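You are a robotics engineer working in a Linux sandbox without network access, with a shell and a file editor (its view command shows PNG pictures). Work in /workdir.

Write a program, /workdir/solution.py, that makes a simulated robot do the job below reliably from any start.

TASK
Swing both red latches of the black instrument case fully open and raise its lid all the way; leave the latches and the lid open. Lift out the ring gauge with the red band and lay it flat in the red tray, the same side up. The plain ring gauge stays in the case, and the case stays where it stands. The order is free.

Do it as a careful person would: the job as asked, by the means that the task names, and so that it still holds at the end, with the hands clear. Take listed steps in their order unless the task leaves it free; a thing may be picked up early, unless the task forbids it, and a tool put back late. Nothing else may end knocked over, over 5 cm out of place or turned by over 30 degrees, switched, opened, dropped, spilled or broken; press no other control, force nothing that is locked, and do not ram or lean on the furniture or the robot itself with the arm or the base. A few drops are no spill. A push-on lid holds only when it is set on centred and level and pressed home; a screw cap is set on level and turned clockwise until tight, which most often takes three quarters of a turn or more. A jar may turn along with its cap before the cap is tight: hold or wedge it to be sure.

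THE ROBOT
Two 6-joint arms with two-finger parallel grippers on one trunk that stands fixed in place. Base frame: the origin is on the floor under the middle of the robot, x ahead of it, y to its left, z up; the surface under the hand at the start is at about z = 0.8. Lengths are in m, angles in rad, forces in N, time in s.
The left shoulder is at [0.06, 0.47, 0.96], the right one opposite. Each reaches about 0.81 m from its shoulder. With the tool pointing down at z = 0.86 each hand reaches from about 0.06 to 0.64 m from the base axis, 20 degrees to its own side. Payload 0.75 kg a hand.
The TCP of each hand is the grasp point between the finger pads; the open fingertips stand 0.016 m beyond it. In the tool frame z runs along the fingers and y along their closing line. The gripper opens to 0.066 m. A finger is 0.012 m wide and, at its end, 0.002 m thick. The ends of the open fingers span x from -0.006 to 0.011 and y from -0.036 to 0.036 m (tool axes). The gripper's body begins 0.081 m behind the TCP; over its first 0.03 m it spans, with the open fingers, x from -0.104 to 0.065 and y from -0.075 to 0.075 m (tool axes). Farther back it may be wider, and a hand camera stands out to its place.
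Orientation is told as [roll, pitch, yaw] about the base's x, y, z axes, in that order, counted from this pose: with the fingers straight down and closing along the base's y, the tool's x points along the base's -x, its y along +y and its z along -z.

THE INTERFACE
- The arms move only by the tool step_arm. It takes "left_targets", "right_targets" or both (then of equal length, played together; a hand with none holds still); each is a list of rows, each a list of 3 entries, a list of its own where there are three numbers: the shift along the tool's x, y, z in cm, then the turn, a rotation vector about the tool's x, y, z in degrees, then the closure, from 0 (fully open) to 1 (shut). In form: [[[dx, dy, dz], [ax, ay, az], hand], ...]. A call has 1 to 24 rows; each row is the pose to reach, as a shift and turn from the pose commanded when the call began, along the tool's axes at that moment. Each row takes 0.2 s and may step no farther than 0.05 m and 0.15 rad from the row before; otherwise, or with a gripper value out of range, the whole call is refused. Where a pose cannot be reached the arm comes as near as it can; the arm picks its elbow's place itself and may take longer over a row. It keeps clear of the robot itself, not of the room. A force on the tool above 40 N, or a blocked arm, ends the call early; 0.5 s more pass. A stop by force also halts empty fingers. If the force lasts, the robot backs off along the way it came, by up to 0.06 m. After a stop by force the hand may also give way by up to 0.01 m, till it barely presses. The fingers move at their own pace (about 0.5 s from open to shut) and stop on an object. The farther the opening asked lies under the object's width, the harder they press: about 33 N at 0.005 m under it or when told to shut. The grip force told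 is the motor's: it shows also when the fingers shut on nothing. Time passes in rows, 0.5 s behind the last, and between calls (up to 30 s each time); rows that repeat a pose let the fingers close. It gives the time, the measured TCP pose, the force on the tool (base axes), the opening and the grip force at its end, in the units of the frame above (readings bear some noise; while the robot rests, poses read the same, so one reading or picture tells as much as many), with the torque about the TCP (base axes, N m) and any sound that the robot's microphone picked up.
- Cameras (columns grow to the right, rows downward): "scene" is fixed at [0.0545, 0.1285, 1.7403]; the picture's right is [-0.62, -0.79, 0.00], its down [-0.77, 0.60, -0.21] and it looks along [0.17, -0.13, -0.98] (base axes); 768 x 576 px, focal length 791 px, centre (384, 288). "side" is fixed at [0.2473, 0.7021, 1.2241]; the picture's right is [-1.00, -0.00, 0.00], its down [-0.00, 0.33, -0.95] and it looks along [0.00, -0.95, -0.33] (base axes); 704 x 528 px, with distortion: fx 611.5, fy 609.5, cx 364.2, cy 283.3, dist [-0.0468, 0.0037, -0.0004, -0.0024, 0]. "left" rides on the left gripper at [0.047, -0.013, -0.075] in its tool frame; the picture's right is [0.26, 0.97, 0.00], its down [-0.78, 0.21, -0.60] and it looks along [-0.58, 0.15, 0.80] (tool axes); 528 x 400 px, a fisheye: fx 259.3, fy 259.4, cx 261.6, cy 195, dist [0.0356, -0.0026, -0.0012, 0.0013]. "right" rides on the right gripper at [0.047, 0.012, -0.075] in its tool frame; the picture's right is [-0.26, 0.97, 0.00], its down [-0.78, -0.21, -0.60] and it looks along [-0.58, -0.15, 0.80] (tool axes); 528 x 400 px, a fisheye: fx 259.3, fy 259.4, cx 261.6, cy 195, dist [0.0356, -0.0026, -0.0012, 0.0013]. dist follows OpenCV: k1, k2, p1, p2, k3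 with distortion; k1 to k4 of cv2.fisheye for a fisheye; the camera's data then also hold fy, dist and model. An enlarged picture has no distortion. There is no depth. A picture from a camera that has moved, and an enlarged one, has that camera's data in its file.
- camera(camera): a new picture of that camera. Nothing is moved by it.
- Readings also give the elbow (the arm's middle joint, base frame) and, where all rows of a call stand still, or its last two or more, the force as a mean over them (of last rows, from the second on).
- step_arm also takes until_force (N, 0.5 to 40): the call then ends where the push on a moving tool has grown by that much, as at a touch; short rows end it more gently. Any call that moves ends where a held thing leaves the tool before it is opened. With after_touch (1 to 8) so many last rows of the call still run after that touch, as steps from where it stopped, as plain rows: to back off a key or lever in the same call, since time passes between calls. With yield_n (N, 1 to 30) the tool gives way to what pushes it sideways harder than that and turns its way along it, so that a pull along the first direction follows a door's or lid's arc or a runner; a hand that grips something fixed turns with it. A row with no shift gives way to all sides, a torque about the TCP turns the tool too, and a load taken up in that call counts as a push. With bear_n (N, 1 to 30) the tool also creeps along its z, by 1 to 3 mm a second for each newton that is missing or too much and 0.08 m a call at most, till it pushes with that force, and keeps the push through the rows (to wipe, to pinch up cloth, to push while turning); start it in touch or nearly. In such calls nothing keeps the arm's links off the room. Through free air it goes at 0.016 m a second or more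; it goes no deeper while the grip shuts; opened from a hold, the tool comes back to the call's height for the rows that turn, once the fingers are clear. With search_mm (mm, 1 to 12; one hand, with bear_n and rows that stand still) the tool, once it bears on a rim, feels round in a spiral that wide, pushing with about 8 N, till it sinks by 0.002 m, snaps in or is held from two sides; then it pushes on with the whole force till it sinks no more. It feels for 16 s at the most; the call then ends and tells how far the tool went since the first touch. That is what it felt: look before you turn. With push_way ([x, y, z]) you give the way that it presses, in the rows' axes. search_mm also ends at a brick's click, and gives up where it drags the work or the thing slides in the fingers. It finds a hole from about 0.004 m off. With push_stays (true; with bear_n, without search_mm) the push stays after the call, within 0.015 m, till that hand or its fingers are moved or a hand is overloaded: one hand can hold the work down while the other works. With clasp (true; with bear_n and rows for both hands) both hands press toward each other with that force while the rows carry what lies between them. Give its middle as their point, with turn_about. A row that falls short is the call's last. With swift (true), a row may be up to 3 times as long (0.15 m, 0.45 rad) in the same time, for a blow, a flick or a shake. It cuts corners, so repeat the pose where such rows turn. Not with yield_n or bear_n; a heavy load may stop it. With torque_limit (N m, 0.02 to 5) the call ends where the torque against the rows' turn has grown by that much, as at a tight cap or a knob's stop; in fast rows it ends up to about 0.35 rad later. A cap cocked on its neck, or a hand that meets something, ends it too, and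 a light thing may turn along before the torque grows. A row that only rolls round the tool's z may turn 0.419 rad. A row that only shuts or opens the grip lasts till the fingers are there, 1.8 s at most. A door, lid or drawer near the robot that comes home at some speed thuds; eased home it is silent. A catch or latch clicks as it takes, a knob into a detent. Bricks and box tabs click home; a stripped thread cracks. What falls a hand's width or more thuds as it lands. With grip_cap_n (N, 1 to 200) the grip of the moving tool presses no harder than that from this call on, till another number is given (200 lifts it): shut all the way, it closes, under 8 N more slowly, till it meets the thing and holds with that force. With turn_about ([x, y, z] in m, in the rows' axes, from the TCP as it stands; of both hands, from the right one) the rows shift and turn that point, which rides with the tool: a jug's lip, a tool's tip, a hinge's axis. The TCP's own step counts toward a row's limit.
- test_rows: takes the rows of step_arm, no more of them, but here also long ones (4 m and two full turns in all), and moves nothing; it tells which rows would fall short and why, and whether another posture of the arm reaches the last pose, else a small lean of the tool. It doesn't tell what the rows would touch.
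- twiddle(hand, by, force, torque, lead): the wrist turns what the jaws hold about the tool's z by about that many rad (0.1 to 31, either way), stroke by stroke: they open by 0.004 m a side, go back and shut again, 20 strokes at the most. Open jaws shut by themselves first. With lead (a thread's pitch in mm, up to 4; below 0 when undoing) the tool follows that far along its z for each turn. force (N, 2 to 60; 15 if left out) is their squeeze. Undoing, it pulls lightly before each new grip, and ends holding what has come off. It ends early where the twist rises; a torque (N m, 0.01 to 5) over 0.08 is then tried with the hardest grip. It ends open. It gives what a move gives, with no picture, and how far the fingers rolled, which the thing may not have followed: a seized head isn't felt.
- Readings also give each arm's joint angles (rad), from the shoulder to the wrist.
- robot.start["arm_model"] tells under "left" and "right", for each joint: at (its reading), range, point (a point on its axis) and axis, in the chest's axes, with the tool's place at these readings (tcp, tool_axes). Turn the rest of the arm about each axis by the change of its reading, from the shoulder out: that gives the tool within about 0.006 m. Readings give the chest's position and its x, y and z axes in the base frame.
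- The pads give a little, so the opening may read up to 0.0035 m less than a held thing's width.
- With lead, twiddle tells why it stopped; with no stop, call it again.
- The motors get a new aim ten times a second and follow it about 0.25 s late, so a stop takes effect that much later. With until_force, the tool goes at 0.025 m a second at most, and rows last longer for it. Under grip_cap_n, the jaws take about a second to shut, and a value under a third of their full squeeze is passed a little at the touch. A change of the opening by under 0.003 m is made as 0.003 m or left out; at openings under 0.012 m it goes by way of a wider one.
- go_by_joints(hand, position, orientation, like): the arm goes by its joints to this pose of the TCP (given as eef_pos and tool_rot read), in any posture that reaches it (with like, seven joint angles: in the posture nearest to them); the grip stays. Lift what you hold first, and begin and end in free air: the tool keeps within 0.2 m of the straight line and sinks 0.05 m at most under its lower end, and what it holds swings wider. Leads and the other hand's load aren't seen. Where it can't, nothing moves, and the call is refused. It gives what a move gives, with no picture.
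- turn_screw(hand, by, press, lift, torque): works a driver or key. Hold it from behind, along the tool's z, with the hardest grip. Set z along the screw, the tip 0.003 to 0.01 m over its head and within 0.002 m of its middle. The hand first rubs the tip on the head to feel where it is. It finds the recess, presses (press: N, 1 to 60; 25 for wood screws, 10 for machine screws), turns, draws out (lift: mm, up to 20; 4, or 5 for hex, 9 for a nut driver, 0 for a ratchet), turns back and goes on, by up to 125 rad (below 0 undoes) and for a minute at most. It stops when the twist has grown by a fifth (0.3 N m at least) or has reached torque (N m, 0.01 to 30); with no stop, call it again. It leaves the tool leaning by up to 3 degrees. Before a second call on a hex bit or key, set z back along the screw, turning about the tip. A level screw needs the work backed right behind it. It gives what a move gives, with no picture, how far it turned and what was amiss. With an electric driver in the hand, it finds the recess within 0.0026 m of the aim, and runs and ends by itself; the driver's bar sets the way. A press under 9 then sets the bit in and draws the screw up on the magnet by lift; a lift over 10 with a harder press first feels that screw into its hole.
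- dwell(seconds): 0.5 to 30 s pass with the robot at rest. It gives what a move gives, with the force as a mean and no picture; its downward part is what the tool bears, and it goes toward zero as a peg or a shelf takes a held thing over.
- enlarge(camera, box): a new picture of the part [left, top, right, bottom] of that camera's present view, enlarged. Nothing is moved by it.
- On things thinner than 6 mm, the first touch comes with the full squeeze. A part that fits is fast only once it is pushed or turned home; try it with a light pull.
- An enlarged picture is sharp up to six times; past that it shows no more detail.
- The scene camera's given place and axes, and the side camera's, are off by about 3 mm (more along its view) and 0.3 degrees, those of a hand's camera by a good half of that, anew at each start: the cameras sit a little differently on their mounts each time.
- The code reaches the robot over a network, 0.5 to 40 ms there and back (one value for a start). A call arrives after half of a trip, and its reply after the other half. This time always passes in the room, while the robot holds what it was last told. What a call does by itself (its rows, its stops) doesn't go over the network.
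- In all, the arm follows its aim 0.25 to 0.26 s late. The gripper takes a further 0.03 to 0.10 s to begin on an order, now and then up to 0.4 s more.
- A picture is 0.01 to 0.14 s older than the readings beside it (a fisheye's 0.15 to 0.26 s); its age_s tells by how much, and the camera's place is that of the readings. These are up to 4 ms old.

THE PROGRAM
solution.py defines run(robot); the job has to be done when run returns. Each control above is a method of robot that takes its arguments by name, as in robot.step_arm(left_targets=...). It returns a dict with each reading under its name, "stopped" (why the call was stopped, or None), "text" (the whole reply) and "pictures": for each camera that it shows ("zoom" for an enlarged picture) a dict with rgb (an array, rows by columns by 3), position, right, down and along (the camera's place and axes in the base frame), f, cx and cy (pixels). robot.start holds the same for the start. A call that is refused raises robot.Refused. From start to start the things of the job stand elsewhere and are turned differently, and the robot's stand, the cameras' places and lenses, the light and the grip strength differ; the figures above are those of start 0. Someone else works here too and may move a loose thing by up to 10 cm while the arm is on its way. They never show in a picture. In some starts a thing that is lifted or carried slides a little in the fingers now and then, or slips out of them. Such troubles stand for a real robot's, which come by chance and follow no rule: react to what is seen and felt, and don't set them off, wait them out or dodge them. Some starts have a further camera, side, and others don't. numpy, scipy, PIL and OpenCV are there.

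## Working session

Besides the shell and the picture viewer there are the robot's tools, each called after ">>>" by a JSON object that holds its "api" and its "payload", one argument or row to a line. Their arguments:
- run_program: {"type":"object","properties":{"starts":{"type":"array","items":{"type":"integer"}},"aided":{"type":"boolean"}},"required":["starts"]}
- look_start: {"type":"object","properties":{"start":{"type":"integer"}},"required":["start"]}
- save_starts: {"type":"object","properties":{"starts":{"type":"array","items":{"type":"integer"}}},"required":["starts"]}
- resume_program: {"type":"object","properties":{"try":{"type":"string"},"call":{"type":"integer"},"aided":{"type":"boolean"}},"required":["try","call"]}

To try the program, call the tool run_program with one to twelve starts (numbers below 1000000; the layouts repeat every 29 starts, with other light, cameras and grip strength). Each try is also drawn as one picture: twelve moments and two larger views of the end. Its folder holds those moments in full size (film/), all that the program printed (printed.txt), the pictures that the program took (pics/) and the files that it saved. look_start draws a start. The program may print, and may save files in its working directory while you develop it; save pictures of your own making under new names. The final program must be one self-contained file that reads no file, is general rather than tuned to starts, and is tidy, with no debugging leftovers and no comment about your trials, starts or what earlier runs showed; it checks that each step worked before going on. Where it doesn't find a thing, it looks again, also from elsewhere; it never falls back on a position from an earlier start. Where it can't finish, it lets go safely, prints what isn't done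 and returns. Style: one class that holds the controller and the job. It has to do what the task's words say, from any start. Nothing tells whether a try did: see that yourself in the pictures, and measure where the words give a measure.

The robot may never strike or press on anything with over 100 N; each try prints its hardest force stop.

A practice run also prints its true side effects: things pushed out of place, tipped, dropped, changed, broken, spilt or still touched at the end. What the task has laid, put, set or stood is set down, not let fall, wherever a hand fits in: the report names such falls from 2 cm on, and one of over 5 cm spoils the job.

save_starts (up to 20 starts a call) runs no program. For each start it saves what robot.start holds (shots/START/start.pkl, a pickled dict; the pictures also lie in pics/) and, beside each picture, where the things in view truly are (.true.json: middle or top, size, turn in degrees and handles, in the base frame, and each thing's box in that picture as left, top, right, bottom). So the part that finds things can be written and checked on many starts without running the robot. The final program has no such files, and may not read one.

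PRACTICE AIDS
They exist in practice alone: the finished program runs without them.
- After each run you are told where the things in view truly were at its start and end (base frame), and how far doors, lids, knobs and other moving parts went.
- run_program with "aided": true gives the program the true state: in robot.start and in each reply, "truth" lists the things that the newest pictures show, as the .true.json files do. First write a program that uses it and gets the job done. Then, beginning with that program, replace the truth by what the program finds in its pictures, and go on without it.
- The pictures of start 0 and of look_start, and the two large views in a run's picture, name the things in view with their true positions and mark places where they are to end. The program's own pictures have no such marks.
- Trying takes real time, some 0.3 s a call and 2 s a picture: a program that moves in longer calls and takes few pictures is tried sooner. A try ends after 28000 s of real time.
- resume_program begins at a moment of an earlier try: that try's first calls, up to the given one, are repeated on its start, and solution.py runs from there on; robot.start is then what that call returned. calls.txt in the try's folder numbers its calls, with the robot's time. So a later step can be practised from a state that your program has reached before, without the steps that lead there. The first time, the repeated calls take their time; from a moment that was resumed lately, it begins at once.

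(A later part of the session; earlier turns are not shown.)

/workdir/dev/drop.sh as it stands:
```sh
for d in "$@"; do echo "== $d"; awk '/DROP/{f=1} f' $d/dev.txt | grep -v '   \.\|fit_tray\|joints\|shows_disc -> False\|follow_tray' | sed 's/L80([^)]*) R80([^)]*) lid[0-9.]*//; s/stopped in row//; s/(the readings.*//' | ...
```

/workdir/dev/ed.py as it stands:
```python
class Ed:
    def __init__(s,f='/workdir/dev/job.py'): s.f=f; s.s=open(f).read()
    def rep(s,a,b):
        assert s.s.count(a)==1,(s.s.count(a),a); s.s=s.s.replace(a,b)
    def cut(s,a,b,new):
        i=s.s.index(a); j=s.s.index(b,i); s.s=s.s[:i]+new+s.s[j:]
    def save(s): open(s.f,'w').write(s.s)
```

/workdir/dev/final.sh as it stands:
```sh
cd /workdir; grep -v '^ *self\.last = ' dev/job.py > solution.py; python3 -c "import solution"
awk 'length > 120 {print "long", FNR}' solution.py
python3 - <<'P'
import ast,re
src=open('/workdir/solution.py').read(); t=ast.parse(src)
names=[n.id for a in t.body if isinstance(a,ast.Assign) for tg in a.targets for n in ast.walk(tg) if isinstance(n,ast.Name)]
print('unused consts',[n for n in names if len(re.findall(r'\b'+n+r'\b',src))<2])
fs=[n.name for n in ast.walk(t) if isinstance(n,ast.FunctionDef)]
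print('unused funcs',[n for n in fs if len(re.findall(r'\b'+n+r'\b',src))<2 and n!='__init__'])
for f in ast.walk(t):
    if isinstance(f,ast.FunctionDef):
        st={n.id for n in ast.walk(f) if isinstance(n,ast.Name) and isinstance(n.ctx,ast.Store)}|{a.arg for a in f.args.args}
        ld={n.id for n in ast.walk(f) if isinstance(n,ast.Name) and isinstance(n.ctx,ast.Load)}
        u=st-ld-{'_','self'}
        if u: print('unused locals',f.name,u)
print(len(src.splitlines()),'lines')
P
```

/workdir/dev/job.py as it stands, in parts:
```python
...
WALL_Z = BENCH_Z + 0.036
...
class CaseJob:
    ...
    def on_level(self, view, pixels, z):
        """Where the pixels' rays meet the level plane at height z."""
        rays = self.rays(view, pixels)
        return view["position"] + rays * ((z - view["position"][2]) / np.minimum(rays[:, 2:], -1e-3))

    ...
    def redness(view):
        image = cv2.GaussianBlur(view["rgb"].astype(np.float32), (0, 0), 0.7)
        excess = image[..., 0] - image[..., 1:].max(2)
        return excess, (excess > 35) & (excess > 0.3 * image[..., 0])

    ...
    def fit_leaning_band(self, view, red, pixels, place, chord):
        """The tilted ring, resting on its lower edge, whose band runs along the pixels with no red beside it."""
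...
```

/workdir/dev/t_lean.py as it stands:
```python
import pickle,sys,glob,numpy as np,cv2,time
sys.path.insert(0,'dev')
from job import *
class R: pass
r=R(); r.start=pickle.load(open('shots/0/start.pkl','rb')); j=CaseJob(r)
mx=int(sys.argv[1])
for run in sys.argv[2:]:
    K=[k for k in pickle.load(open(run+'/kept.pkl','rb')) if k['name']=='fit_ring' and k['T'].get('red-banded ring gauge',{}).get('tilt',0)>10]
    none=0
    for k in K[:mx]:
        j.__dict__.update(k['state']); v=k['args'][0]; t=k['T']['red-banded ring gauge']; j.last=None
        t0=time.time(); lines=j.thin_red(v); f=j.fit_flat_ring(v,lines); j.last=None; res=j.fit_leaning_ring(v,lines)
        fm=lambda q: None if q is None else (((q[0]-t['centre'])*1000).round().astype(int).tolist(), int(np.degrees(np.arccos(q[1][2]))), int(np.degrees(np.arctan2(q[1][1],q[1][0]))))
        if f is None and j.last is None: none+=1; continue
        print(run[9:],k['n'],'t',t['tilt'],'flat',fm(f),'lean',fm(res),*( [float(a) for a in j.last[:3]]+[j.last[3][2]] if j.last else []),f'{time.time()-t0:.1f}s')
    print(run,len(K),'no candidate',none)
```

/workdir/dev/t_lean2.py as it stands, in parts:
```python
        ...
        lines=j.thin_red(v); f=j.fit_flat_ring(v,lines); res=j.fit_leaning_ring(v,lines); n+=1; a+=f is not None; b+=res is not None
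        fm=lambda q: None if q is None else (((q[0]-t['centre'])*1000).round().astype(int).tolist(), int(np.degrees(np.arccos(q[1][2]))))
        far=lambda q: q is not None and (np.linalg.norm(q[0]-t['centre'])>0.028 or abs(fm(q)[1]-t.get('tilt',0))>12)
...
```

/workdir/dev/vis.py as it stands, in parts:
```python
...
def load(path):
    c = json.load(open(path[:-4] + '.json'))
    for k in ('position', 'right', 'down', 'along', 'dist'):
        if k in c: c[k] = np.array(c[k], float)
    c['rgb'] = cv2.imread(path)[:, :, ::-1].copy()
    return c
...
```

>>> {"api": "run_program", "payload": {
  "starts": [44,48,55,42,45,46,51,52],
  "aided": true
}}

```text
start 44: the program ran to its end; ended at 275 s after 182 calls; force stops 0; side effects: none; picture: runs/029_start44/film.png
truly, at the start (base frame, m): left case latch middle [0.296, 0.112, 0.836], turned to 0.0 degrees (shut 0.0, open 80.0); right case latch middle [0.296, -0.072, 0.836], turned to 0.0 degrees (shut 0.0, open 80.0); instrument case lid middle [0.395, 0.02, 0.85], turned to -0.0 degrees (shut 0.0, open 100.0); red-banded ring gauge middle [0.395, -0.03, 0.814], turned -88.0 degrees; scrap tray middle [0.388, -0.207, 0.812], turned -136.0 degrees; instrument case middle [0.388, 0.02, 0.818], turned -90.0 degrees; projector lamp switch middle [0.535, -0.2, 0.86], turned to -0.0 degrees (shut 0.0, open 70.0); projector focus dial middle [0.535, -0.28, 0.86], turned to -0.0 degrees (shut 0.0, open 200.0); plain impact blank middle [0.4, 0.405, 0.809], turned -86.0 degrees
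truly, at the end (base frame, m): left case latch middle [0.292, 0.112, 0.817], turned to 80.0 degrees (shut 0.0, open 80.0); right case latch middle [0.29, -0.072, 0.817], turned to 80.0 degrees (shut 0.0, open 80.0); instrument case lid middle [0.523, 0.017, 0.923], turned to 100.0 degrees (shut 0.0, open 100.0); red-banded ring gauge middle [0.394, -0.202, 0.813], turned 114.0 degrees; scrap tray middle [0.388, -0.207, 0.812], turned -136.0 degrees; plain impact blank middle [0.4, 0.405, 0.809], turned -86.0 degrees; notched impact bar middle [0.4, 0.495, 0.809], turned -89.0 degrees; plain impact blank middle [0.44, 0.405, 0.809], turned -87.0 degrees; steel specimen tray middle [0.44, 0.45, 0.808], turned -90.0 degrees; notched impact bar middle [0.44, 0.495, 0.809], turned -92.0 degrees; test order middle [0.46, -0.5, 0.8], its own corners [[0.348, -0.437, 0.801], [0.363, -0.585, 0.8], [0.572, -0.563, 0.8], [0.557, -0.415, 0.8]], 100% lying open; plain impact blank middle [0.48, 0.405, 0.809], turned -88.0 degrees; notched impact bar middle [0.48, 0.495, 0.809], turned -94.0 degrees; projector focus dial middle [0.535, -0.28, 0.86], turned to -0.0 degrees (shut 0.0, open 200.0); cooling bath power switch middle [0.555, 0.56, 0.865], turned to -0.0 degrees (shut 0.0, open 70.0)
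truly, parts that move: left case latch turns from 0 (shut) to 80 (open) degrees: 0 at the start, 0 to 80 on the way, 80 at the end; right case latch turns from 0 (shut) to 80 (open) degrees: 0 at the start, 0 to 80 on the way, 80 at the end; instrument case lid turns from 0 (shut) to 100 (open) degrees: -0 at the start, -0 to 100 on the way, 100 at the end; projector lamp switch turns from 0 (shut) to 70 (open) degrees: -0 at the start, -0 to -0 on the way, -0 at the end; projector focus dial turns from 0 (shut) to 200 (open) degrees: -0 at the start, -0 to -0 on the way, -0 at the end; cooling bath power switch turns from 0 (shut) to 70 (open) degrees: -0 at the start, -0 to -0 on the way, -0 at the end; middle window bench drawer slides from 0 (shut) to 380 (open) mm: 0 at the start, 0 to 0 on the way, 0 at the end; right window bench top drawer slides from 0 (shut) to 380 (open) mm: 0 at the start, 0 to 0 on the way, 0 at the end
The job is done.

start 48: the program ran to its end; ended at 198 s after 132 calls; force stops 0; side effects: master nogo tipped; picture: runs/029_start48/film.png
truly, at the start (base frame, m): left case latch middle [0.385, 0.112, 0.836], turned to 0.0 degrees (shut 0.0, open 80.0); right case latch middle [0.385, -0.072, 0.836], turned to 0.0 degrees (shut 0.0, open 80.0); instrument case lid middle [0.484, 0.02, 0.85], turned to -0.0 degrees (shut 0.0, open 100.0); red-banded ring gauge middle [0.484, -0.03, 0.814], turned -88.0 degrees; scrap tray middle [0.46, -0.285, 0.812], turned 132.0 degrees; instrument case middle [0.477, 0.02, 0.818], turned -90.0 degrees; projector lamp switch middle [0.535, -0.2, 0.86], turned to -0.0 degrees (shut 0.0, open 70.0); projector focus dial middle [0.535, -0.28, 0.86], turned to -0.0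 degrees (shut 0.0, open 200.0)
truly, at the end (base frame, m): left case latch middle [0.381, 0.111, 0.817], turned to 80.0 degrees (shut 0.0, open 80.0); right case latch middle [0.379, -0.073, 0.817], turned to 80.0 degrees (shut 0.0, open 80.0); instrument case lid middle [0.612, 0.015, 0.923], turned to 100.0 degrees (shut 0.0, open 100.0); red-banded ring gauge middle [0.44, -0.266, 0.813], turned 28.0 degrees; scrap tray middle [0.451, -0.293, 0.812], turned 135.0 degrees; plain impact blank middle [0.4, 0.405, 0.809], turned -86.0 degrees; notched impact bar middle [0.4, 0.495, 0.809], turned -89.0 degrees; plain impact blank middle [0.44, 0.405, 0.809], turned -87.0 degrees; steel specimen tray middle [0.44, 0.45, 0.808], turned -90.0 degrees; notched impact bar middle [0.44, 0.495, 0.809], turned -92.0 degrees; plain impact blank middle [0.48, 0.405, 0.809], turned -88.0 degrees; test order middle [0.46, -0.5, 0.8], its own corners [[0.348, -0.437, 0.801], [0.363, -0.585, 0.8], [0.572, -0.563, 0.8], [0.557, -0.415, 0.8]], 100% lying open; notched impact bar middle [0.48, 0.495, 0.809], turned -94.0 degrees; projector focus dial middle [0.535, -0.28, 0.86], turned to -0.0 degrees (shut 0.0, open 200.0); cooling bath power switch middle [0.555, 0.56, 0.865], turned to -0.0 degrees (shut 0.0, open 70.0)
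truly, parts that move: left case latch turns from 0 (shut) to 80 (open) degrees: 0 at the start, 0 to 80 on the way, 80 at the end; right case latch turns from 0 (shut) to 80 (open) degrees: 0 at the start, 0 to 80 on the way, 80 at the end; instrument case lid turns from 0 (shut) to 100 (open) degrees: -0 at the start, -0 to 100 on the way, 100 at the end; projector lamp switch turns from 0 (shut) to 70 (open) degrees: -0 at the start, -0 to -0 on the way, -0 at the end; projector focus dial turns from 0 (shut) to 200 (open) degrees: -0 at the start, -0 to -0 on the way, -0 at the end; cooling bath power switch turns from 0 (shut) to 70 (open) degrees: -0 at the start, -0 to -0 on the way, -0 at the end; projector stage slides from -10 (shut) to 10 (open) mm: 0 at the start, 0 to 0 on the way, 0 at the end; right window bench top drawer slides from 0 (shut) to 380 (open) mm: 0 at the start, 0 to 0 on the way, 0 at the end
The job is done.

start 55: the program ran to its end; ended at 259 s after 176 calls; force stops 0; side effects: none; picture: runs/029_start55/film.png
truly, at the start (base frame, m): left case latch middle [0.341, 0.17, 0.836], turned to 0.0 degrees (shut 0.0, open 80.0); right case latch middle [0.341, -0.014, 0.836], turned to 0.0 degrees (shut 0.0, open 80.0); instrument case lid middle [0.44, 0.078, 0.85], turned to -0.0 degrees (shut 0.0, open 100.0); scrap tray middle [0.454, -0.28, 0.812], turned -21.0 degrees; thread ring gauge middle [0.44, 0.128, 0.814], turned -88.0 degrees; instrument case middle [0.433, 0.078, 0.818], turned -90.0 degrees; plain impact blank middle [0.4, 0.305, 0.809], turned -86.0 degrees; plain impact blank middle [0.44, 0.305, 0.809], turned -87.0 degrees; plain impact blank middle [0.48, 0.305, 0.809], turned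 -88.0 degrees; steel specimen tray middle [0.44, 0.35, 0.808], turned -90.0 degrees; notching machine clamp lever middle [0.69, 0.185, 1.023], turned to 0.0 degrees (shut 0.0, open 70.0); notched impact bar middle [0.4, 0.395, 0.809], turned -89.0 degrees; notched impact bar middle [0.44, 0.395, 0.809], turned -92.0 degrees; notched impact bar middle [0.48, 0.395, 0.809], turned -94.0 degrees; projector lamp switch middle [0.535, -0.3, 0.86], turned to -0.0 degrees (shut 0.0, open 70.0); notching ram middle [0.743, 0.13, 1.163], slid to 0.0 (shut 0.0, open 0.12)
truly, at the end (base frame, m): left case latch middle [0.341, 0.186, 0.817], turned to 80.0 degrees (shut 0.0, open 80.0); right case latch middle [0.337, 0.002, 0.817], turned to 80.0 degrees (shut 0.0, open 80.0); instrument case lid middle [0.571, 0.088, 0.923], turned to 100.0 degrees (shut 0.0, open 100.0); red-banded ring gauge middle [0.447, -0.282, 0.813], turned -169.0 degrees; scrap tray middle [0.454, -0.28, 0.812], turned -21.0 degrees; notched impact bar middle [0.4, 0.395, 0.809], turned -89.0 degrees; plain impact blank middle [0.4, 0.305, 0.809], turned -86.0 degrees; notched impact bar middle [0.44, 0.395, 0.809], turned -92.0 degrees; steel specimen tray middle [0.44, 0.35, 0.808], turned -90.0 degrees; plain impact blank middle [0.44, 0.305, 0.809], turned -87.0 degrees; notched impact bar middle [0.48, 0.395, 0.809], turned -94.0 degrees; projector focus dial middle [0.535, -0.38, 0.86], turned to -0.0 degrees (shut 0.0, open 200.0); plain impact blank middle [0.48, 0.305, 0.809], turned -88.0 degrees; projector lamp switch middle [0.535, -0.3, 0.86], turned to -0.0 degrees (shut 0.0, open 70.0); test order middle [0.46, -0.6, 0.8], its own corners [[0.348, -0.537, 0.801], [0.363, -0.685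, 0.8], [0.572, -0.663, 0.8], [0.557, -0.515, 0.8]], 100% lying open
truly, parts that move: left case latch turns from 0 (shut) to 80 (open) degrees: 0 at the start, 0 to 80 on the way, 80 at the end; right case latch turns from 0 (shut) to 80 (open) degrees: 0 at the start, 0 to 80 on the way, 80 at the end; instrument case lid turns from 0 (shut) to 100 (open) degrees: -0 at the start, -0 to 100 on the way, 100 at the end; notching machine clamp lever turns from 0 (shut) to 70 (open) degrees: 0 at the start, 0 to 0 on the way, 0 at the end; projector lamp switch turns from 0 (shut) to 70 (open) degrees: -0 at the start, -0 to -0 on the way, -0 at the end; notching ram slides from 0 (shut) to 120 (open) mm: 0 at the start, 0 to 0 on the way, 0 at the end; cooling bath temperature dial turns from 0 (shut) to 120 (open) degrees: -0 at the start, -0 to -0 on the way, -0 at the end; projector focus dial turns from 0 (shut) to 200 (open) degrees: -0 at the start, -0 to -0 on the way, -0 at the end
The job is done.

start 42: the program ran to its end; ended at 302 s after 204 calls; force stops 0; side effects: none; picture: runs/029_start42/film.png
truly, at the start (base frame, m): left case latch middle [0.341, 0.209, 0.836], turned to 0.0 degrees (shut 0.0, open 80.0); right case latch middle [0.341, 0.025, 0.836], turned to 0.0 degrees (shut 0.0, open 80.0); instrument case lid middle [0.44, 0.117, 0.85], turned to -0.0 degrees (shut 0.0, open 100.0); scrap tray middle [0.382, -0.185, 0.812], turned 114.0 degrees; instrument case middle [0.433, 0.117, 0.818], turned -90.0 degrees; plain impact blank middle [0.4, 0.355, 0.809], turned -86.0 degrees; plain impact blank middle [0.44, 0.355, 0.809], turned -87.0 degrees; notching machine clamp lever middle [0.69, 0.235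, 1.023], turned to 0.0 degrees (shut 0.0, open 70.0); projector lamp switch middle [0.535, -0.25, 0.86], turned to -0.0 degrees (shut 0.0, open 70.0); plain impact blank middle [0.48, 0.355, 0.809], turned -88.0 degrees; steel specimen tray middle [0.44, 0.4, 0.808], turned -90.0 degrees; notched impact bar middle [0.4, 0.445, 0.809], turned -89.0 degrees; notching ram middle [0.743, 0.18, 1.163], slid to 0.0 (shut 0.0, open 0.12); notched impact bar middle [0.44, 0.445, 0.809], turned -92.0 degrees
truly, at the end (base frame, m): left case latch middle [0.334, 0.208, 0.817], turned to 80.0 degrees (shut 0.0, open 80.0); right case latch middle [0.333, 0.024, 0.817], turned to 80.0 degrees (shut 0.0, open 80.0); instrument case lid middle [0.565, 0.115, 0.923], turned to 99.6 degrees (shut 0.0, open 100.0); red-banded ring gauge middle [0.382, -0.187, 0.813], turned -156.0 degrees; scrap tray middle [0.382, -0.185, 0.812], turned 114.0 degrees; notched impact bar middle [0.4, 0.445, 0.809], turned -89.0 degrees; plain impact blank middle [0.4, 0.355, 0.809], turned -86.0 degrees; notched impact bar middle [0.44, 0.445, 0.809], turned -92.0 degrees; plain impact blank middle [0.44, 0.355, 0.809], turned -87.0 degrees; steel specimen tray middle [0.44, 0.4, 0.808], turned -90.0 degrees; notched impact bar middle [0.48, 0.445, 0.809], turned -94.0 degrees; plain impact blank middle [0.48, 0.355, 0.809], turned -88.0 degrees; test order middle [0.46, -0.55, 0.8], its own corners [[0.348, -0.487, 0.801], [0.363, -0.635, 0.8], [0.572, -0.613, 0.8], [0.557, -0.465, 0.8]], 100% lying open; projector focus dial middle [0.535, -0.33, 0.86], turned to -0.0 degrees (shut 0.0, open 200.0); cooling bath power switch middle [0.555, 0.51, 0.865], turned to -0.0 degrees (shut 0.0, open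 70.0); projector lamp switch middle [0.535, -0.25, 0.86], turned to -0.0 degrees (shut 0.0, open 70.0)
truly, parts that move: left case latch turns from 0 (shut) to 80 (open) degrees: 0 at the start, 0 to 80 on the way, 80 at the end; right case latch turns from 0 (shut) to 80 (open) degrees: 0 at the start, 0 to 80 on the way, 80 at the end; instrument case lid turns from 0 (shut) to 100 (open) degrees: -0 at the start, -0 to 99.6 on the way, 99.6 at the end; notching machine clamp lever turns from 0 (shut) to 70 (open) degrees: 0 at the start, 0 to 0 on the way, 0 at the end; projector lamp switch turns from 0 (shut) to 70 (open) degrees: -0 at the start, -0 to -0 on the way, -0 at the end; notching ram slides from 0 (shut) to 120 (open) mm: 0 at the start, 0 to 0 on the way, 0 at the end; projector focus dial turns from 0 (shut) to 200 (open) degrees: -0 at the start, -0 to -0 on the way, -0 at the end; cooling bath power switch turns from 0 (shut) to 70 (open) degrees: -0 at the start, -0 to -0 on the way, -0 at the end
The job is done.

start 45: the program ran to its end; ended at 171 s after 123 calls; force stops 0; side effects: none; picture: runs/029_start45/film.png
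truly, at the start (base frame, m): left case latch middle [0.341, 0.031, 0.836], turned to 0.0 degrees (shut 0.0, open 80.0); right case latch middle [0.341, -0.153, 0.836], turned to 0.0 degrees (shut 0.0, open 80.0); instrument case lid middle [0.44, -0.061, 0.85], turned to -0.0 degrees (shut 0.0, open 100.0); red-banded ring gauge middle [0.44, -0.111, 0.814], turned -88.0 degrees; scrap tray middle [0.439, -0.252, 0.812], turned -1.0 degrees; instrument case middle [0.433, -0.061, 0.818], turned -90.0 degrees; projector lamp switch middle [0.535, -0.2, 0.86], turned to -0.0 degrees (shut 0.0, open 70.0); projector focus dial middle [0.535, -0.28, 0.86], turned to -0.0 degrees (shut 0.0, open 200.0)
truly, at the end (base frame, m): left case latch middle [0.329, 0.051, 0.817], turned to 80.0 degrees (shut 0.0, open 80.0); right case latch middle [0.308, -0.132, 0.817], turned to 80.0 degrees (shut 0.0, open 80.0); instrument case lid middle [0.549, -0.068, 0.923], turned to 100.0 degrees (shut 0.0, open 100.0); red-banded ring gauge middle [0.448, -0.251, 0.813], turned -114.0 degrees; scrap tray middle [0.446, -0.265, 0.812], turned -13.0 degrees; plain impact blank middle [0.4, 0.405, 0.809], turned -86.0 degrees; notched impact bar middle [0.4, 0.495, 0.809], turned -89.0 degrees; plain impact blank middle [0.44, 0.405, 0.809], turned -87.0 degrees; steel specimen tray middle [0.44, 0.45, 0.808], turned -90.0 degrees; notched impact bar middle [0.44, 0.495, 0.809], turned -92.0 degrees; plain impact blank middle [0.48, 0.405, 0.809], turned -88.0 degrees; test order middle [0.46, -0.5, 0.8], its own corners [[0.348, -0.437, 0.801], [0.363, -0.585, 0.8], [0.572, -0.563, 0.8], [0.557, -0.415, 0.8]], 100% lying open; notched impact bar middle [0.48, 0.495, 0.809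], turned -94.0 degrees; projector focus dial middle [0.535, -0.28, 0.86], turned to -0.0 degrees (shut 0.0, open 200.0); cooling bath power switch middle [0.555, 0.56, 0.865], turned to -0.0 degrees (shut 0.0, open 70.0); projector lamp switch middle [0.535, -0.2, 0.86], turned to -0.0 degrees (shut 0.0, open 70.0)
truly, parts that move: left case latch turns from 0 (shut) to 80 (open) degrees: 0 at the start, 0 to 80 on the way, 80 at the end; right case latch turns from 0 (shut) to 80 (open) degrees: 0 at the start, 0 to 80 on the way, 80 at the end; instrument case lid turns from 0 (shut) to 100 (open) degrees: -0 at the start, -0 to 100 on the way, 100 at the end; projector lamp switch turns from 0 (shut) to 70 (open) degrees: -0 at the start, -0 to -0 on the way, -0 at the end; projector focus dial turns from 0 (shut) to 200 (open) degrees: -0 at the start, -0 to -0 on the way, -0 at the end; cooling bath power switch turns from 0 (shut) to 70 (open) degrees: -0 at the start, -0 to -0 on the way, -0 at the end; middle window bench drawer slides from 0 (shut) to 380 (open) mm: 0 at the start, 0 to 0 on the way, 0 at the end; notching clamp jaw slides from 0 (shut) to 13 (open) mm: 0 at the start, 0 to 0 on the way, 0 at the end
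The job is done.

start 46: the program ran to its end; ended at 501 s after 349 calls; force stops 7, the hardest at 40 N; side effects: master nogo tipped; master nogo doesn't lie flat; picture: runs/029_start46/film.png
truly, at the start (base frame, m): left case latch middle [0.341, 0.233, 0.836], turned to 0.0 degrees (shut 0.0, open 80.0); right case latch middle [0.341, 0.049, 0.836], turned to 0.0 degrees (shut 0.0, open 80.0); instrument case lid middle [0.44, 0.141, 0.85], turned to -0.0 degrees (shut 0.0, open 100.0); scrap tray middle [0.382, -0.079, 0.812], turned 179.0 degrees; test order middle [0.46, -0.45, 0.8], its own corners [[0.348, -0.387, 0.801], [0.363, -0.535, 0.8], [0.572, -0.513, 0.8], [0.557, -0.365, 0.8]], 100% lying open; instrument case middle [0.433, 0.141, 0.818], turned -90.0 degrees; notching machine clamp lever middle [0.69, 0.335, 1.023], turned to 0.0 degrees (shut 0.0, open 70.0); plain impact blank middle [0.4, 0.455, 0.809], turned -86.0 degrees; plain impact blank middle [0.44, 0.455, 0.809], turned -87.0 degrees; notching ram middle [0.743, 0.28, 1.163], slid to 0.0 (shut 0.0, open 0.12); notching clamp jaw middle [0.699, 0.28, 0.978], slid to 0.0 (shut 0.0, open 0.013); plain impact blank middle [0.48, 0.455, 0.809], turned -88.0 degrees; projector stage wheel middle [0.64, -0.469, 0.871], turned to 0.0 degrees (shut -360.0, open 360.0); projector focus dial middle [0.535, -0.23, 0.86], turned to -0.0 degrees (shut 0.0, open 200.0); steel specimen tray middle [0.44, 0.5, 0.808], turned -90.0 degrees
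truly, at the end (base frame, m): left case latch middle [0.336, 0.236, 0.817], turned to 80.0 degrees (shut 0.0, open 80.0); right case latch middle [0.334, 0.052, 0.817], turned to 80.0 degrees (shut 0.0, open 80.0); instrument case lid middle [0.567, 0.141, 0.923], turned to 99.9 degrees (shut 0.0, open 100.0); red-banded ring gauge middle [0.405, 0.068, 0.835], turned 151.0 degrees; scrap tray middle [0.382, -0.079, 0.812], turned 179.0 degrees; projector lamp switch middle [0.535, -0.15, 0.86], turned to -0.0 degrees (shut 0.0, open 70.0); projector focus dial middle [0.535, -0.23, 0.86], turned to -0.0 degrees (shut 0.0, open 200.0); projector stage middle [0.7, -0.27, 0.938], slid to 0.0 (shut -0.01, open 0.01); right window bench top drawer middle [0.491, -0.327, 0.666], slid to 0.0 (shut 0.0, open 0.38); test order middle [0.46, -0.45, 0.8], its own corners [[0.348, -0.387, 0.801], [0.363, -0.535, 0.8], [0.572, -0.513, 0.8], [0.557, -0.365, 0.8]], 100% lying open; instrument case middle [0.44, 0.143, 0.818], turned -91.0 degrees; plain impact blank middle [0.4, 0.455, 0.809], turned -86.0 degrees; projector stage wheel middle [0.64, -0.469, 0.871], turned to 0.0 degrees (shut -360.0, open 360.0); thread ring gauge middle [0.447, 0.193, 0.814], turned -89.0 degrees; notched impact bar middle [0.4, 0.545, 0.809], turned -89.0 degrees; plain impact blank middle [0.44, 0.455, 0.809], turned -87.0 degrees
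truly, parts that move: left case latch turns from 0 (shut) to 80 (open) degrees: 0 at the start, 0 to 80 on the way, 80 at the end; right case latch turns from 0 (shut) to 80 (open) degrees: 0 at the start, 0 to 80 on the way, 80 at the end; instrument case lid turns from 0 (shut) to 100 (open) degrees: -0 at the start, -0 to 99.9 on the way, 99.9 at the end; notching machine clamp lever turns from 0 (shut) to 70 (open) degrees: 0 at the start, 0 to 0 on the way, 0 at the end; notching ram slides from 0 (shut) to 120 (open) mm: 0 at the start, 0 to 0 on the way, 0 at the end; notching clamp jaw slides from 0 (shut) to 13 (open) mm: 0 at the start, 0 to 0 on the way, 0 at the end; projector stage wheel turns from -360 (shut) to 360 (open) degrees: 0 at the start, 0 to 0 on the way, 0 at the end; projector focus dial turns from 0 (shut) to 200 (open) degrees: -0 at the start, -0 to -0 on the way, -0 at the end
Stopped: the ring gauge could not be laid in the tray
Not done: the ring gauge

start 51: the program ran to its end; ended at 262 s after 177 calls; force stops 0; side effects: master nogo tipped; halves tray was pushed out of place; picture: runs/029_start51/film.png
truly, at the start (base frame, m): left case latch middle [0.391, 0.131, 0.836], turned to 0.0 degrees (shut 0.0, open 80.0); right case latch middle [0.391, -0.053, 0.836], turned to 0.0 degrees (shut 0.0, open 80.0); instrument case lid middle [0.49, 0.039, 0.85], turned to -0.0 degrees (shut 0.0, open 100.0); red-banded ring gauge middle [0.49, -0.011, 0.814], turned -88.0 degrees; scrap tray middle [0.456, -0.217, 0.812], turned 7.0 degrees; instrument case middle [0.483, 0.039, 0.818], turned -90.0 degrees; plain impact blank middle [0.45, 0.355, 0.809], turned -86.0 degrees; projector lamp switch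 middle [0.585, -0.25, 0.86], turned to -0.0 degrees (shut 0.0, open 70.0); plain impact blank middle [0.49, 0.355, 0.809], turned -87.0 degrees
truly, at the end (base frame, m): left case latch middle [0.386, 0.131, 0.817], turned to 80.0 degrees (shut 0.0, open 80.0); right case latch middle [0.385, -0.053, 0.817], turned to 80.0 degrees (shut 0.0, open 80.0); instrument case lid middle [0.617, 0.038, 0.923], turned to 100.0 degrees (shut 0.0, open 100.0); red-banded ring gauge middle [0.444, -0.294, 0.813], turned 69.0 degrees; scrap tray middle [0.447, -0.295, 0.812], turned -12.0 degrees; notched impact bar middle [0.45, 0.445, 0.809], turned -89.0 degrees; plain impact blank middle [0.45, 0.355, 0.809], turned -86.0 degrees; notched impact bar middle [0.49, 0.445, 0.809], turned -92.0 degrees; steel specimen tray middle [0.49, 0.4, 0.808], turned -90.0 degrees; plain impact blank middle [0.49, 0.355, 0.809], turned -87.0 degrees; notched impact bar middle [0.53, 0.445, 0.809], turned -94.0 degrees; plain impact blank middle [0.53, 0.355, 0.809], turned -88.0 degrees; test order middle [0.51, -0.55, 0.8], its own corners [[0.398, -0.487, 0.801], [0.413, -0.635, 0.8], [0.622, -0.613, 0.8], [0.607, -0.465, 0.8]], 100% lying open; projector focus dial middle [0.585, -0.33, 0.86], turned to -0.0 degrees (shut 0.0, open 200.0)
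truly, parts that move: left case latch turns from 0 (shut) to 80 (open) degrees: 0 at the start, 0 to 80 on the way, 80 at the end; right case latch turns from 0 (shut) to 80 (open) degrees: 0 at the start, 0 to 80 on the way, 80 at the end; instrument case lid turns from 0 (shut) to 100 (open) degrees: -0 at the start, -0 to 100 on the way, 100 at the end; projector lamp switch turns from 0 (shut) to 70 (open) degrees: -0 at the start, -0 to -0 on the way, -0 at the end; projector focus dial turns from 0 (shut) to 200 (open) degrees: -0 at the start, -0 to -0 on the way, -0 at the end; middle window bench drawer slides from 0 (shut) to 380 (open) mm: 0 at the start, 0 to 0 on the way, 0 at the end; notching machine wheel turns from 0 (shut) to 720 (open) degrees: 0 at the start, 0 to 0 on the way, 0 at the end; right window bench top drawer slides from 0 (shut) to 380 (open) mm: 0 at the start, 0 to 0 on the way, 0 at the end
The job is done.

start 52: the program ran to its end; ended at 216 s after 148 calls; force stops 0; side effects: none; picture: runs/029_start52/film.png
truly, at the start (base frame, m): left case latch middle [0.291, 0.117, 0.836], turned to 0.0 degrees (shut 0.0, open 80.0); right case latch middle [0.291, -0.067, 0.836], turned to 0.0 degrees (shut 0.0, open 80.0); instrument case lid middle [0.39, 0.025, 0.85], turned to -0.0 degrees (shut 0.0, open 100.0); scrap tray middle [0.36, -0.277, 0.812], turned -94.0 degrees; instrument case middle [0.383, 0.025, 0.818], turned -90.0 degrees; projector lamp switch middle [0.485, -0.15, 0.86], turned to -0.0 degrees (shut 0.0, open 70.0); projector focus dial middle [0.485, -0.23, 0.86], turned to -0.0 degrees (shut 0.0, open 200.0); notching machine clamp lever middle [0.64, 0.335, 1.023], turned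 to 0.0 degrees (shut 0.0, open 70.0); notching machine wheel middle [0.66, 0.154, 0.923], turned to 0.0 degrees (shut 0.0, open 720.0)
truly, at the end (base frame, m): left case latch middle [0.284, 0.117, 0.817], turned to 80.0 degrees (shut 0.0, open 80.0); right case latch middle [0.285, -0.067, 0.817], turned to 80.0 degrees (shut 0.0, open 80.0); instrument case lid middle [0.516, 0.026, 0.923], turned to 100.0 degrees (shut 0.0, open 100.0); red-banded ring gauge middle [0.357, -0.276, 0.813], turned -104.0 degrees; scrap tray middle [0.358, -0.277, 0.812], turned -94.0 degrees; plain impact blank middle [0.35, 0.455, 0.809], turned -86.0 degrees; plain impact blank middle [0.39, 0.455, 0.809], turned -87.0 degrees; steel specimen tray middle [0.39, 0.5, 0.808], turned -90.0 degrees; test order middle [0.41, -0.45, 0.8], its own corners [[0.298, -0.387, 0.801], [0.313, -0.535, 0.8], [0.522, -0.513, 0.8], [0.507, -0.365, 0.8]], 100% lying open; notched impact bar middle [0.39, 0.545, 0.809], turned -92.0 degrees; plain impact blank middle [0.43, 0.455, 0.809], turned -88.0 degrees; projector focus dial middle [0.485, -0.23, 0.86], turned to -0.0 degrees (shut 0.0, open 200.0); projector stage wheel middle [0.59, -0.469, 0.871], turned to 0.0 degrees (shut -360.0, open 360.0)
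truly, parts that move: left case latch turns from 0 (shut) to 80 (open) degrees: 0 at the start, 0 to 80 on the way, 80 at the end; right case latch turns from 0 (shut) to 80 (open) degrees: 0 at the start, 0 to 80 on the way, 80 at the end; instrument case lid turns from 0 (shut) to 100 (open) degrees: -0 at the start, -0 to 100 on the way, 100 at the end; projector lamp switch turns from 0 (shut) to 70 (open) degrees: -0 at the start, -0 to -0 on the way, -0 at the end; projector focus dial turns from 0 (shut) to 200 (open) degrees: -0 at the start, -0 to -0 on the way, -0 at the end; notching machine clamp lever turns from 0 (shut) to 70 (open) degrees: 0 at the start, 0 to 0 on the way, 0 at the end; notching machine wheel turns from 0 (shut) to 720 (open) degrees: 0 at the start, 0 to 0 on the way, 0 at the end; cooling bath power switch turns from 0 (shut) to 70 (open) degrees: -0 at the start, -0 to -0 on the way, -0 at the end
The job is done.
```

```bash
cd /workdir && N=13 sh dev/drop.sh runs/029_start46 runs/029_start48 runs/029_start51; N=7 sh dev/drop.sh runs/029_start44 runs/029_start55 runs/029_start42 runs/029_start52
```

```text
== runs/029_start46
124 DROP -17 [0.43678743 0.04664128]
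124 deliver_ring left -> None  |  ring[0.398,0.072,0.835]t90
133 fit_ring -> ([415.7,75.7,835.2],[-489.6,-871.8,15.9]) (1.000,1.000,0.000,(2.900,-0.400,0.100,-89.100,60.700)) |  ring[0.405,0.068,0.835]t90
133 choose_grasp -> (right,30,0,(0.022,0.012),[388.6,-76.9,-1247.6])  |  ring[0.405,0.068,0.835]t90
140 fit_ring -> None (1.000,1.000,0.800,(-9.700,-44.300,1.300,-58.200,59.000)) |  ring[0.405,0.068,0.835]t90
144 fit_ring -> None (1.000,1.000,0.840,(-5.100,-32.200,0.400,-42.600,58.700)) |  ring[0.405,0.068,0.835]t90
148 fit_ring -> None (0.930,30,(-40.000,-1.000,27.000,-21.700,40.000)) |  ring[0.405,0.068,0.835]t90
152 fit_ring -> None (0.460,40,(-13.600,1.200,40.000,5.200,40.000)) |  ring[0.405,0.068,0.835]t90
152 take_ring right -> False  |  ring[0.405,0.068,0.835]t90
158 fit_ring -> ([416.7,74.1,835.1],[-497.7,-866.8,29.8]) (1.000,1.000,0.000,(2.700,1.400,-0.100,-88.300,60.100)) |  ring[0.405,0.068,0.835]t90
158 choose_grasp -> (right,30,0,(0.022,0.012),[388.6,-76.9,-1247.6])  |  ring[0.405,0.068,0.835]t90
165 fit_ring -> None (1.000,1.000,0.840,(-8.200,-41.800,-0.400,-58.300,59.700)) |  ring[0.405,0.068,0.835]t90
168 fit_ring -> None (1.000,1.000,0.840,(-5.500,-32.800,1.000,-43.100,58.200)) |  ring[0.405,0.068,0.835]t90
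== runs/029_start48
127 DROP -9 [ 0.46762325 -0.2320309 ]
127 deliver_ring right -> None  |  ring[0.44,-0.266,0.817]t172 tray[0.451,-0.293,0.812]t0
132 shows_disc -> True [29.30.3] |  ring[0.44,-0.266,0.813]t180 tray[0.451,-0.293,0.812]t0
== runs/029_start51
128 DROP 14 [ 0.48937856 -0.09199462]
128 deliver_ring right -> None  |  ring[0.485,-0.092,0.857]t0
137 fit_ring -> None (0.950,70,(-11.400,-9.500,-3.000,-26.300,40.000)) |  ring[0.485,-0.092,0.857]t0
143 fit_ring -> None (1.000,80,(-14.500,-10.100,-0.800,3.900,-3.900)) |  ring[0.485,-0.092,0.857]t0
149 fit_ring -> None (0.590,40,(-16.600,-7.200,40.000,0.700,40.000)) |  ring[0.485,-0.092,0.857]t0
153 fit_ring -> ([495.0,-177.3,810.0],[-35.5,15.1,999.3]) (1.000,130,(3.100,0.200,-4.000,-0.900,-2.000)) |  ring[0.485,-0.092,0.857]t0
153 choose_grasp -> (right,30,0,(0.022,0.012),[0.457,-0.292,-10.642])  |  ring[0.485,-0.092,0.857]t0
157 fit_ring -> ([491.7,-174.2,810.7],[-33.6,3.3,999.4]) (1.000,140,(2.900,1.400,-3.300,-0.200,-1.900)) |  ring[0.485,-0.092,0.857]t0
163 take_ring right -> True  |  ring[0.484,-0.176,0.809]t180 tray[0.446,-0.293,0.812]t0
171 set_down right -> True  |  ring[0.444,-0.292,0.813]t180 tray[0.446,-0.293,0.812]t0
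171 deliver_ring right -> None  |  ring[0.444,-0.292,0.813]t180 tray[0.446,-0.293,0.812]t0
177 shows_disc -> True [29.20.3] |  ring[0.444,-0.294,0.813]t180 tray[0.447,-0.295,0.812]t0
== runs/029_start44
124 DROP 17 [ 0.3985234 -0.0896916]
124 deliver_ring right -> None  |  ring[0.424,-0.049,0.835]t90
133 fit_ring -> ([440.8,-47.9,834.7],[370.8,-928.7,6.0]) (1.000,1.000,0.000,(2.600,-6.800,-0.400,-89.700,111.800)) |  ring[0.436,-0.044,0.835]t90
133 choose_grasp -> (left,50,-15,(0.022,0.012),[370.5,7.2])  |  ring[0.436,-0.044,0.835]t90
140 fit_ring -> None (0.880,0.960,0.040,(-19.000,42.600,-1.700,233.800,-61.400)) |  ring[0.436,-0.044,0.835]t90
144 fit_ring -> None (0.890,1.000,0.120,(-8.600,33.500,-0.700,-92.600,111.400)) |  ring[0.436,-0.044,0.835]t90
147 fit_ring -> ([441.4,-49.4,831.1],[415.8,-905.7,82.1]) (1.000,0.920,0.000,(-7.600,15.700,-4.500,-85.300,114.700)) |  ring[0.436,-0.044,0.835]t90
== runs/029_start55
128 DROP -10 [ 0.44803431 -0.03336028]
128 deliver_ring right -> None  |  ring[0.448,-0.023,0.832]t47
137 fit_ring -> ([452.3,-25.3,833.1],[26.2,735.9,676.6]) (1.000,1.000,0.000,(4.900,8.400,-0.100,47.400,88.000)) |  ring[0.448,-0.023,0.832]t47
137 choose_grasp -> (right,30,45,(0.022,0.012),[0.448,-0.28,-20.902])  |  ring[0.448,-0.023,0.832]t47
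141 fit_ring -> ([451.2,-24.0,833.1],[-14.1,-737.4,-675.4]) (1.000,1.000,0.000,(0.700,-1.600,-0.100,-132.500,88.900)) |  ring[0.448,-0.023,0.832]t47
145 take_ring right -> False  |  ring[0.45,-0.008,0.832]t46
150 fit_ring -> ([456.4,-9.5,833.0],[21.1,737.9,674.6]) (1.000,1.000,0.000,(5.200,7.400,-0.200,47.600,88.400)) |  ring[0.45,-0.008,0.832]t46
== runs/029_start42
123 DROP 8 [ 0.42580273 -0.01098814]
123 deliver_ring right -> None  |  ring[0.427,-0.018,0.83]t61
132 fit_ring -> None (0.760,1.000,0.180,(12.300,-15.400,-1.900,-50.700,79.400)) |  ring[0.427,-0.018,0.83]t61
138 fit_ring -> None (0.030,10,(-5.500,13.400,2.700,6.500,-10.100)) |  ring[0.427,-0.018,0.83]t61
142 fit_ring -> ([425.7,-10.9,835.2],[6.0,-878.3,478.2]) (1.000,1.000,0.000,(0.400,2.800,-0.500,-61.400,90.400)) |  ring[0.427,-0.018,0.83]t61
142 choose_grasp -> (right,50,45,(0.022,0.012),[0.383,-0.186,-66.256])  |  ring[0.427,-0.018,0.83]t61
148 fit_ring -> None (0.520,1.000,0.480,(-209.800,718.100,-151.600,-0.100,-253.600)) |  ring[0.427,-0.018,0.83]t61
== runs/029_start52
120 DROP -7 [ 0.37884149 -0.0886246 ]
120 deliver_ring right -> None  |  ring[0.394,-0.092,0.845]t0
129 fit_ring -> ([380.7,-86.8,840.8],[50.8,13.2,998.6]) (1.000,160,(-12.300,-8.400,26.800,-0.800,2.900)) |  ring[0.394,-0.092,0.845]t0
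129 choose_grasp -> (right,30,0,(0.022,0.012),[0.364,-0.276,-93.821])  |  ring[0.394,-0.092,0.845]t0
132 fit_ring -> ([383.0,-88.9,843.6],[23.7,-5.6,999.7]) (1.000,160,(-18.000,-17.700,29.600,0.300,1.400)) |  ring[0.394,-0.092,0.845]t0
135 take_ring right -> True  |  ring[0.394,-0.092,0.845]t0
142 set_down right -> True  |  ring[0.359,-0.276,0.813]t1
```

```bash
cd /workdir && python3 - <<'E'
import pickle,numpy as np,cv2
ims=[]
for run,n,name in (('46',133,'fit_ring'),('46',140,'fit_ring'),('46',144,'fit_ring'),('46',148,'fit_ring'),('46',152,'fit_ring'),('51',157,'fit_ring'),('51',153,'fit_ring'),('42',148,'fit_ring'),('44',140,'fit_ring'),('44',144,'fit_ring')):
    k=[k for k in pickle.load(open(f'runs/029_start{run}/kept.pkl','rb')) if k['name']==name and k['n']==n][0]
    im=cv2.resize(k['args'][0]['rgb'],(300,300),interpolation=cv2.INTER_AREA); cv2.putText(im,f'{run}:{n}',(3,14),0,0.5,(255,255,0),1); ims.append(im)
cv2.imwrite('/tmp/v.png',np.vstack([np.hstack(ims[:5]),np.hstack(ims[5:])])[...,::-1])
E
grep -B1 STOPPED runs/029_start46/dev.txt | cut -c1-120 | head -6; grep 'choose_grasp' runs/029_start46/dev.txt | cut -c1-70; awk '/DROP/{f=1} f' runs/029_start51/dev.txt | grep '   \.' | sed 's/L80([^)]*) R80([^)]*) lid[0-9.]*//' | head -5 | cut -c1-170
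```

```text
208    . r 19 [455, -59, 931] e [-51.4, 112.6, -44.4] w 0.0659 L80(8,3,0) R80(6,3,0) lid99.9 ring[0.405,0.068,0.835]t90
208 STOPPED stopped in row 11 (right hand): the force on the tool passed its limit at 40 N (the readings are from after 
--
299    . r 24 [456, -138, 1075] e [37.3, -74.9, 28.7] w 0.0659 L80(8,3,0) R80(6,3,0) lid99.9 ring[0.405,0.068,0.835]t90
299 STOPPED stopped in row 10 (right hand): the force on the tool passed its limit at 40 N (the readings are from after 
--
111 choose_grasp -> (left,40,0,(0.022,0.012),[388.5,-77.0,-1243.0])  |
133 choose_grasp -> (right,30,0,(0.022,0.012),[388.6,-76.9,-1247.6])  
158 choose_grasp -> (right,30,0,(0.022,0.012),[388.6,-76.9,-1247.6])  
183 choose_grasp -> (right,30,0,(0.022,0.012),[388.6,-76.9,-1247.6])  
205 choose_grasp -> (right,30,0,(0.022,0.012),[388.6,-76.9,-1247.6])  
227 choose_grasp -> (right,30,0,(0.022,0.012),[388.6,-76.9,-1247.6])  
252 choose_grasp -> (right,30,15,(0.022,0.012),[388.6,-76.9,-1247.6]) 
275 choose_grasp -> (right,30,15,(0.022,0.012),[388.6,-76.9,-1247.6]) 
298 choose_grasp -> (left,10,90,(0.022,0.012),[388.6,-76.9,-1247.6])  
329 choose_grasp -> (right,30,0,(0.022,0.012),[388.6,-76.9,-1247.6])  
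129    . r 2 [487, -93, 873] e [-0.5, -1.0, -5.7] w 0.0661  ring[0.485,-0.092,0.857]t0
130    . r 7 [488, -97, 917] e [-0.9, 3.0, 0.8] w 0.0661  ring[0.485,-0.092,0.857]t0
131    . r 6 [446, -94, 969] e [0.5, -0.1, 1.0] w 0.0661  ring[0.485,-0.092,0.857]t0
132    . r 15 [219, -421, 1100] e [1.2, 0.7, 0.3] w 0.0661  ring[0.485,-0.092,0.857]t0
134    . r 21 [470, -107, 933] e [-0.6, -0.1, 2.7] w 0.0661  ring[0.485,-0.092,0.857]t0
```

View /tmp/v.png

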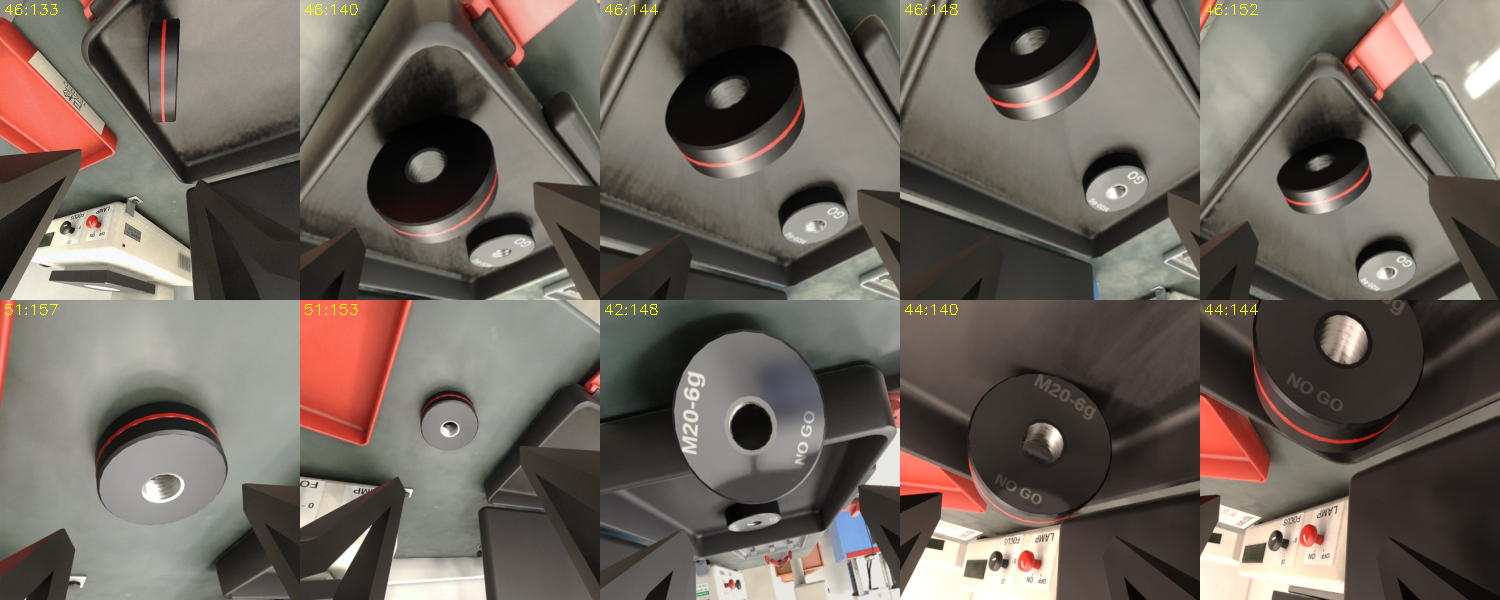

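```bash
cd /workdir && cat > /tmp/p.py <<'E'
import sys; sys.path.insert(0,'dev')
from ed import Ed
e=Ed()
e.cut('    def fit_leaning_ring(','    def fit_leaning_band(','''    @staticmethod
    def longest_lines(lines):
        """The largest separate lines of a mask: first as they are, then joined across the gaps that glare leaves."""
        for gap in (7, 45):
            joined = cv2.dilate(lines.astype(np.uint8), np.ones((gap, gap)))
            _, labels, stats, _ = cv2.connectedComponentsWithStats(joined)
            for label in np.argsort(-stats[1:, 4])[:6] + 1:
                yield lines & (labels == label)

    def fit_leaning_ring(self, view, lines):
        """Try each line of the band's length and colour as the band of a ring that leans or stands on edge."""
        red = self.redness(view)[1]
        for line in self.longest_lines(lines):
            pixels = np.argwhere(line)[:, ::-1]
            flat = self.on_level(view, pixels, WALL_Z)[:, :2]
            chord = np.linalg.svd(flat - flat.mean(0), full_matrices=False)[2][0]
            if len(pixels) >= 60 and 0.04 < np.ptp(flat @ chord) < 0.11 and red[line].mean() > 0.5:
                ring = self.fit_leaning_band(view, red, pixels[::len(pixels) // 150 + 1], flat.mean(0), chord)
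                if ring is not None:
                    return ring
        return None

''')
e.save()
E
python3 /tmp/p.py; sed -i 's/int(np.degrees(np.arccos(q\[1\]\[2\])))/int(np.degrees(np.arccos(abs(q[1][2]))))/' dev/t_lean.py dev/t_lean2.py; (OMP_NUM_THREADS=1 python3 dev/t_lean2.py runs/02[345]_* > /tmp/a.txt &  OMP_NUM_THREADS=1 python3 dev/t_lean2.py runs/02[67]_* > /tmp/b.txt; wait); head -c 900 /tmp/a.txt; head -c 900 /tmp/b.txt; python3 dev/t_lean.py 7 runs/029_start4[246] | cut -c1-110
```

```text
134 134 119 [77 46  9  0  2] [34 23 24 11  4  0  4  3  2  3  4  3  4]
026_start41 186 t 0 flat ([5, -1, 0], 0) lean ([3, -2, 8], 15) 1.0 1.0 0.2 0.4
026_start41 195 t 0 flat ([5, -2, -2], 0) lean ([4, -3, 8], 14) 1.0 0.92 0.18 0.4
192 60 119 [36 20  1  0  1  1  0  1] [17 16  7  3  1  1  0  0  0  0  0  0  0  0  1  1]
start42 132 t 61 flat None lean None 0.76 1.0 0.18 -1.9 0.4s
start42 142 t 61 flat None lean ([-1, 7, 5], 61, -89) 1.0 1.0 0.0 -0.5 0.3s
start42 148 t 61 flat None lean None 0.52 1.0 0.48 -151.6 0.4s
start42 152 t 61 flat None lean None 0.47 0.46 0.16 -4.7 1.9s
start42 156 t 61 flat None lean None 0.35 0.5 0.24 -2.8 1.8s
start42 160 t 61 flat None lean None 0.52 1.0 0.2 -1.5 0.5s
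runs/029_start42 12 no candidate 1
start44 133 t 90 flat None lean ([5, -4, 0], 89, -68) 1.0 1.0 0.0 -0.4 0.3s
start44 140 t 90 flat None lean None 0.88 0.96 0.04 -1.7 0.4s
start44 144 t 90 flat None lean None 0.89 1.0 0.12 -0.7 1.8s
start44 147 t 90 flat None lean ([5, -5, -4], 85, -65) 1.0 0.92 0.0 -4.5 1.1s
start44 158 t 90 flat None lean ([4, -3, 0], 89, 18) 1.0 1.0 0.0 -0.2 1.1s
start44 162 t 90 flat None lean ([6, 0, 2], 85, -160) 1.0 1.0 0.0 1.4 1.2s
start44 166 t 90 flat None lean ([4, -1, 2], 88, 19) 1.0 1.0 0.0 1.4 1.9s
runs/029_start44 7 no candidate 0
start46 133 t 90 flat None lean ([11, 8, 0], 89, -119) 1.0 1.0 0.0 0.1 0.3s
start46 140 t 90 flat None lean ([16, 3, 0], 89, -119) 0.98 0.92 0.0 -0.1 1.5s
start46 144 t 90 flat None lean ([16, 0, 1], 89, -120) 0.98 0.92 0.0 0.5 0.9s
start46 148 t 90 flat None lean ([18, 1, 2], 89, 60) 1.0 0.92 0.0 1.7 0.5s
start46 152 t 90 flat None lean ([20, -4, 0], 89, -121) 1.0 0.92 0.0 -0.5 0.5s
start46 158 t 90 flat None lean ([12, 6, 0], 88, -119) 1.0 1.0 0.0 -0.1 0.7s
start46 165 t 90 flat None lean ([16, 3, 2], 88, 59) 0.99 0.92 0.0 1.6 1.6s
runs/029_start46 45 no candidate 0
```

```bash
cd /workdir && sh dev/final.sh && cp solution.py dev/old/final_v8.py && grep -c 'DROP\|_Spy\|self.last' solution.py
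```

```text
unused consts []
unused funcs []
1193 lines
0
```

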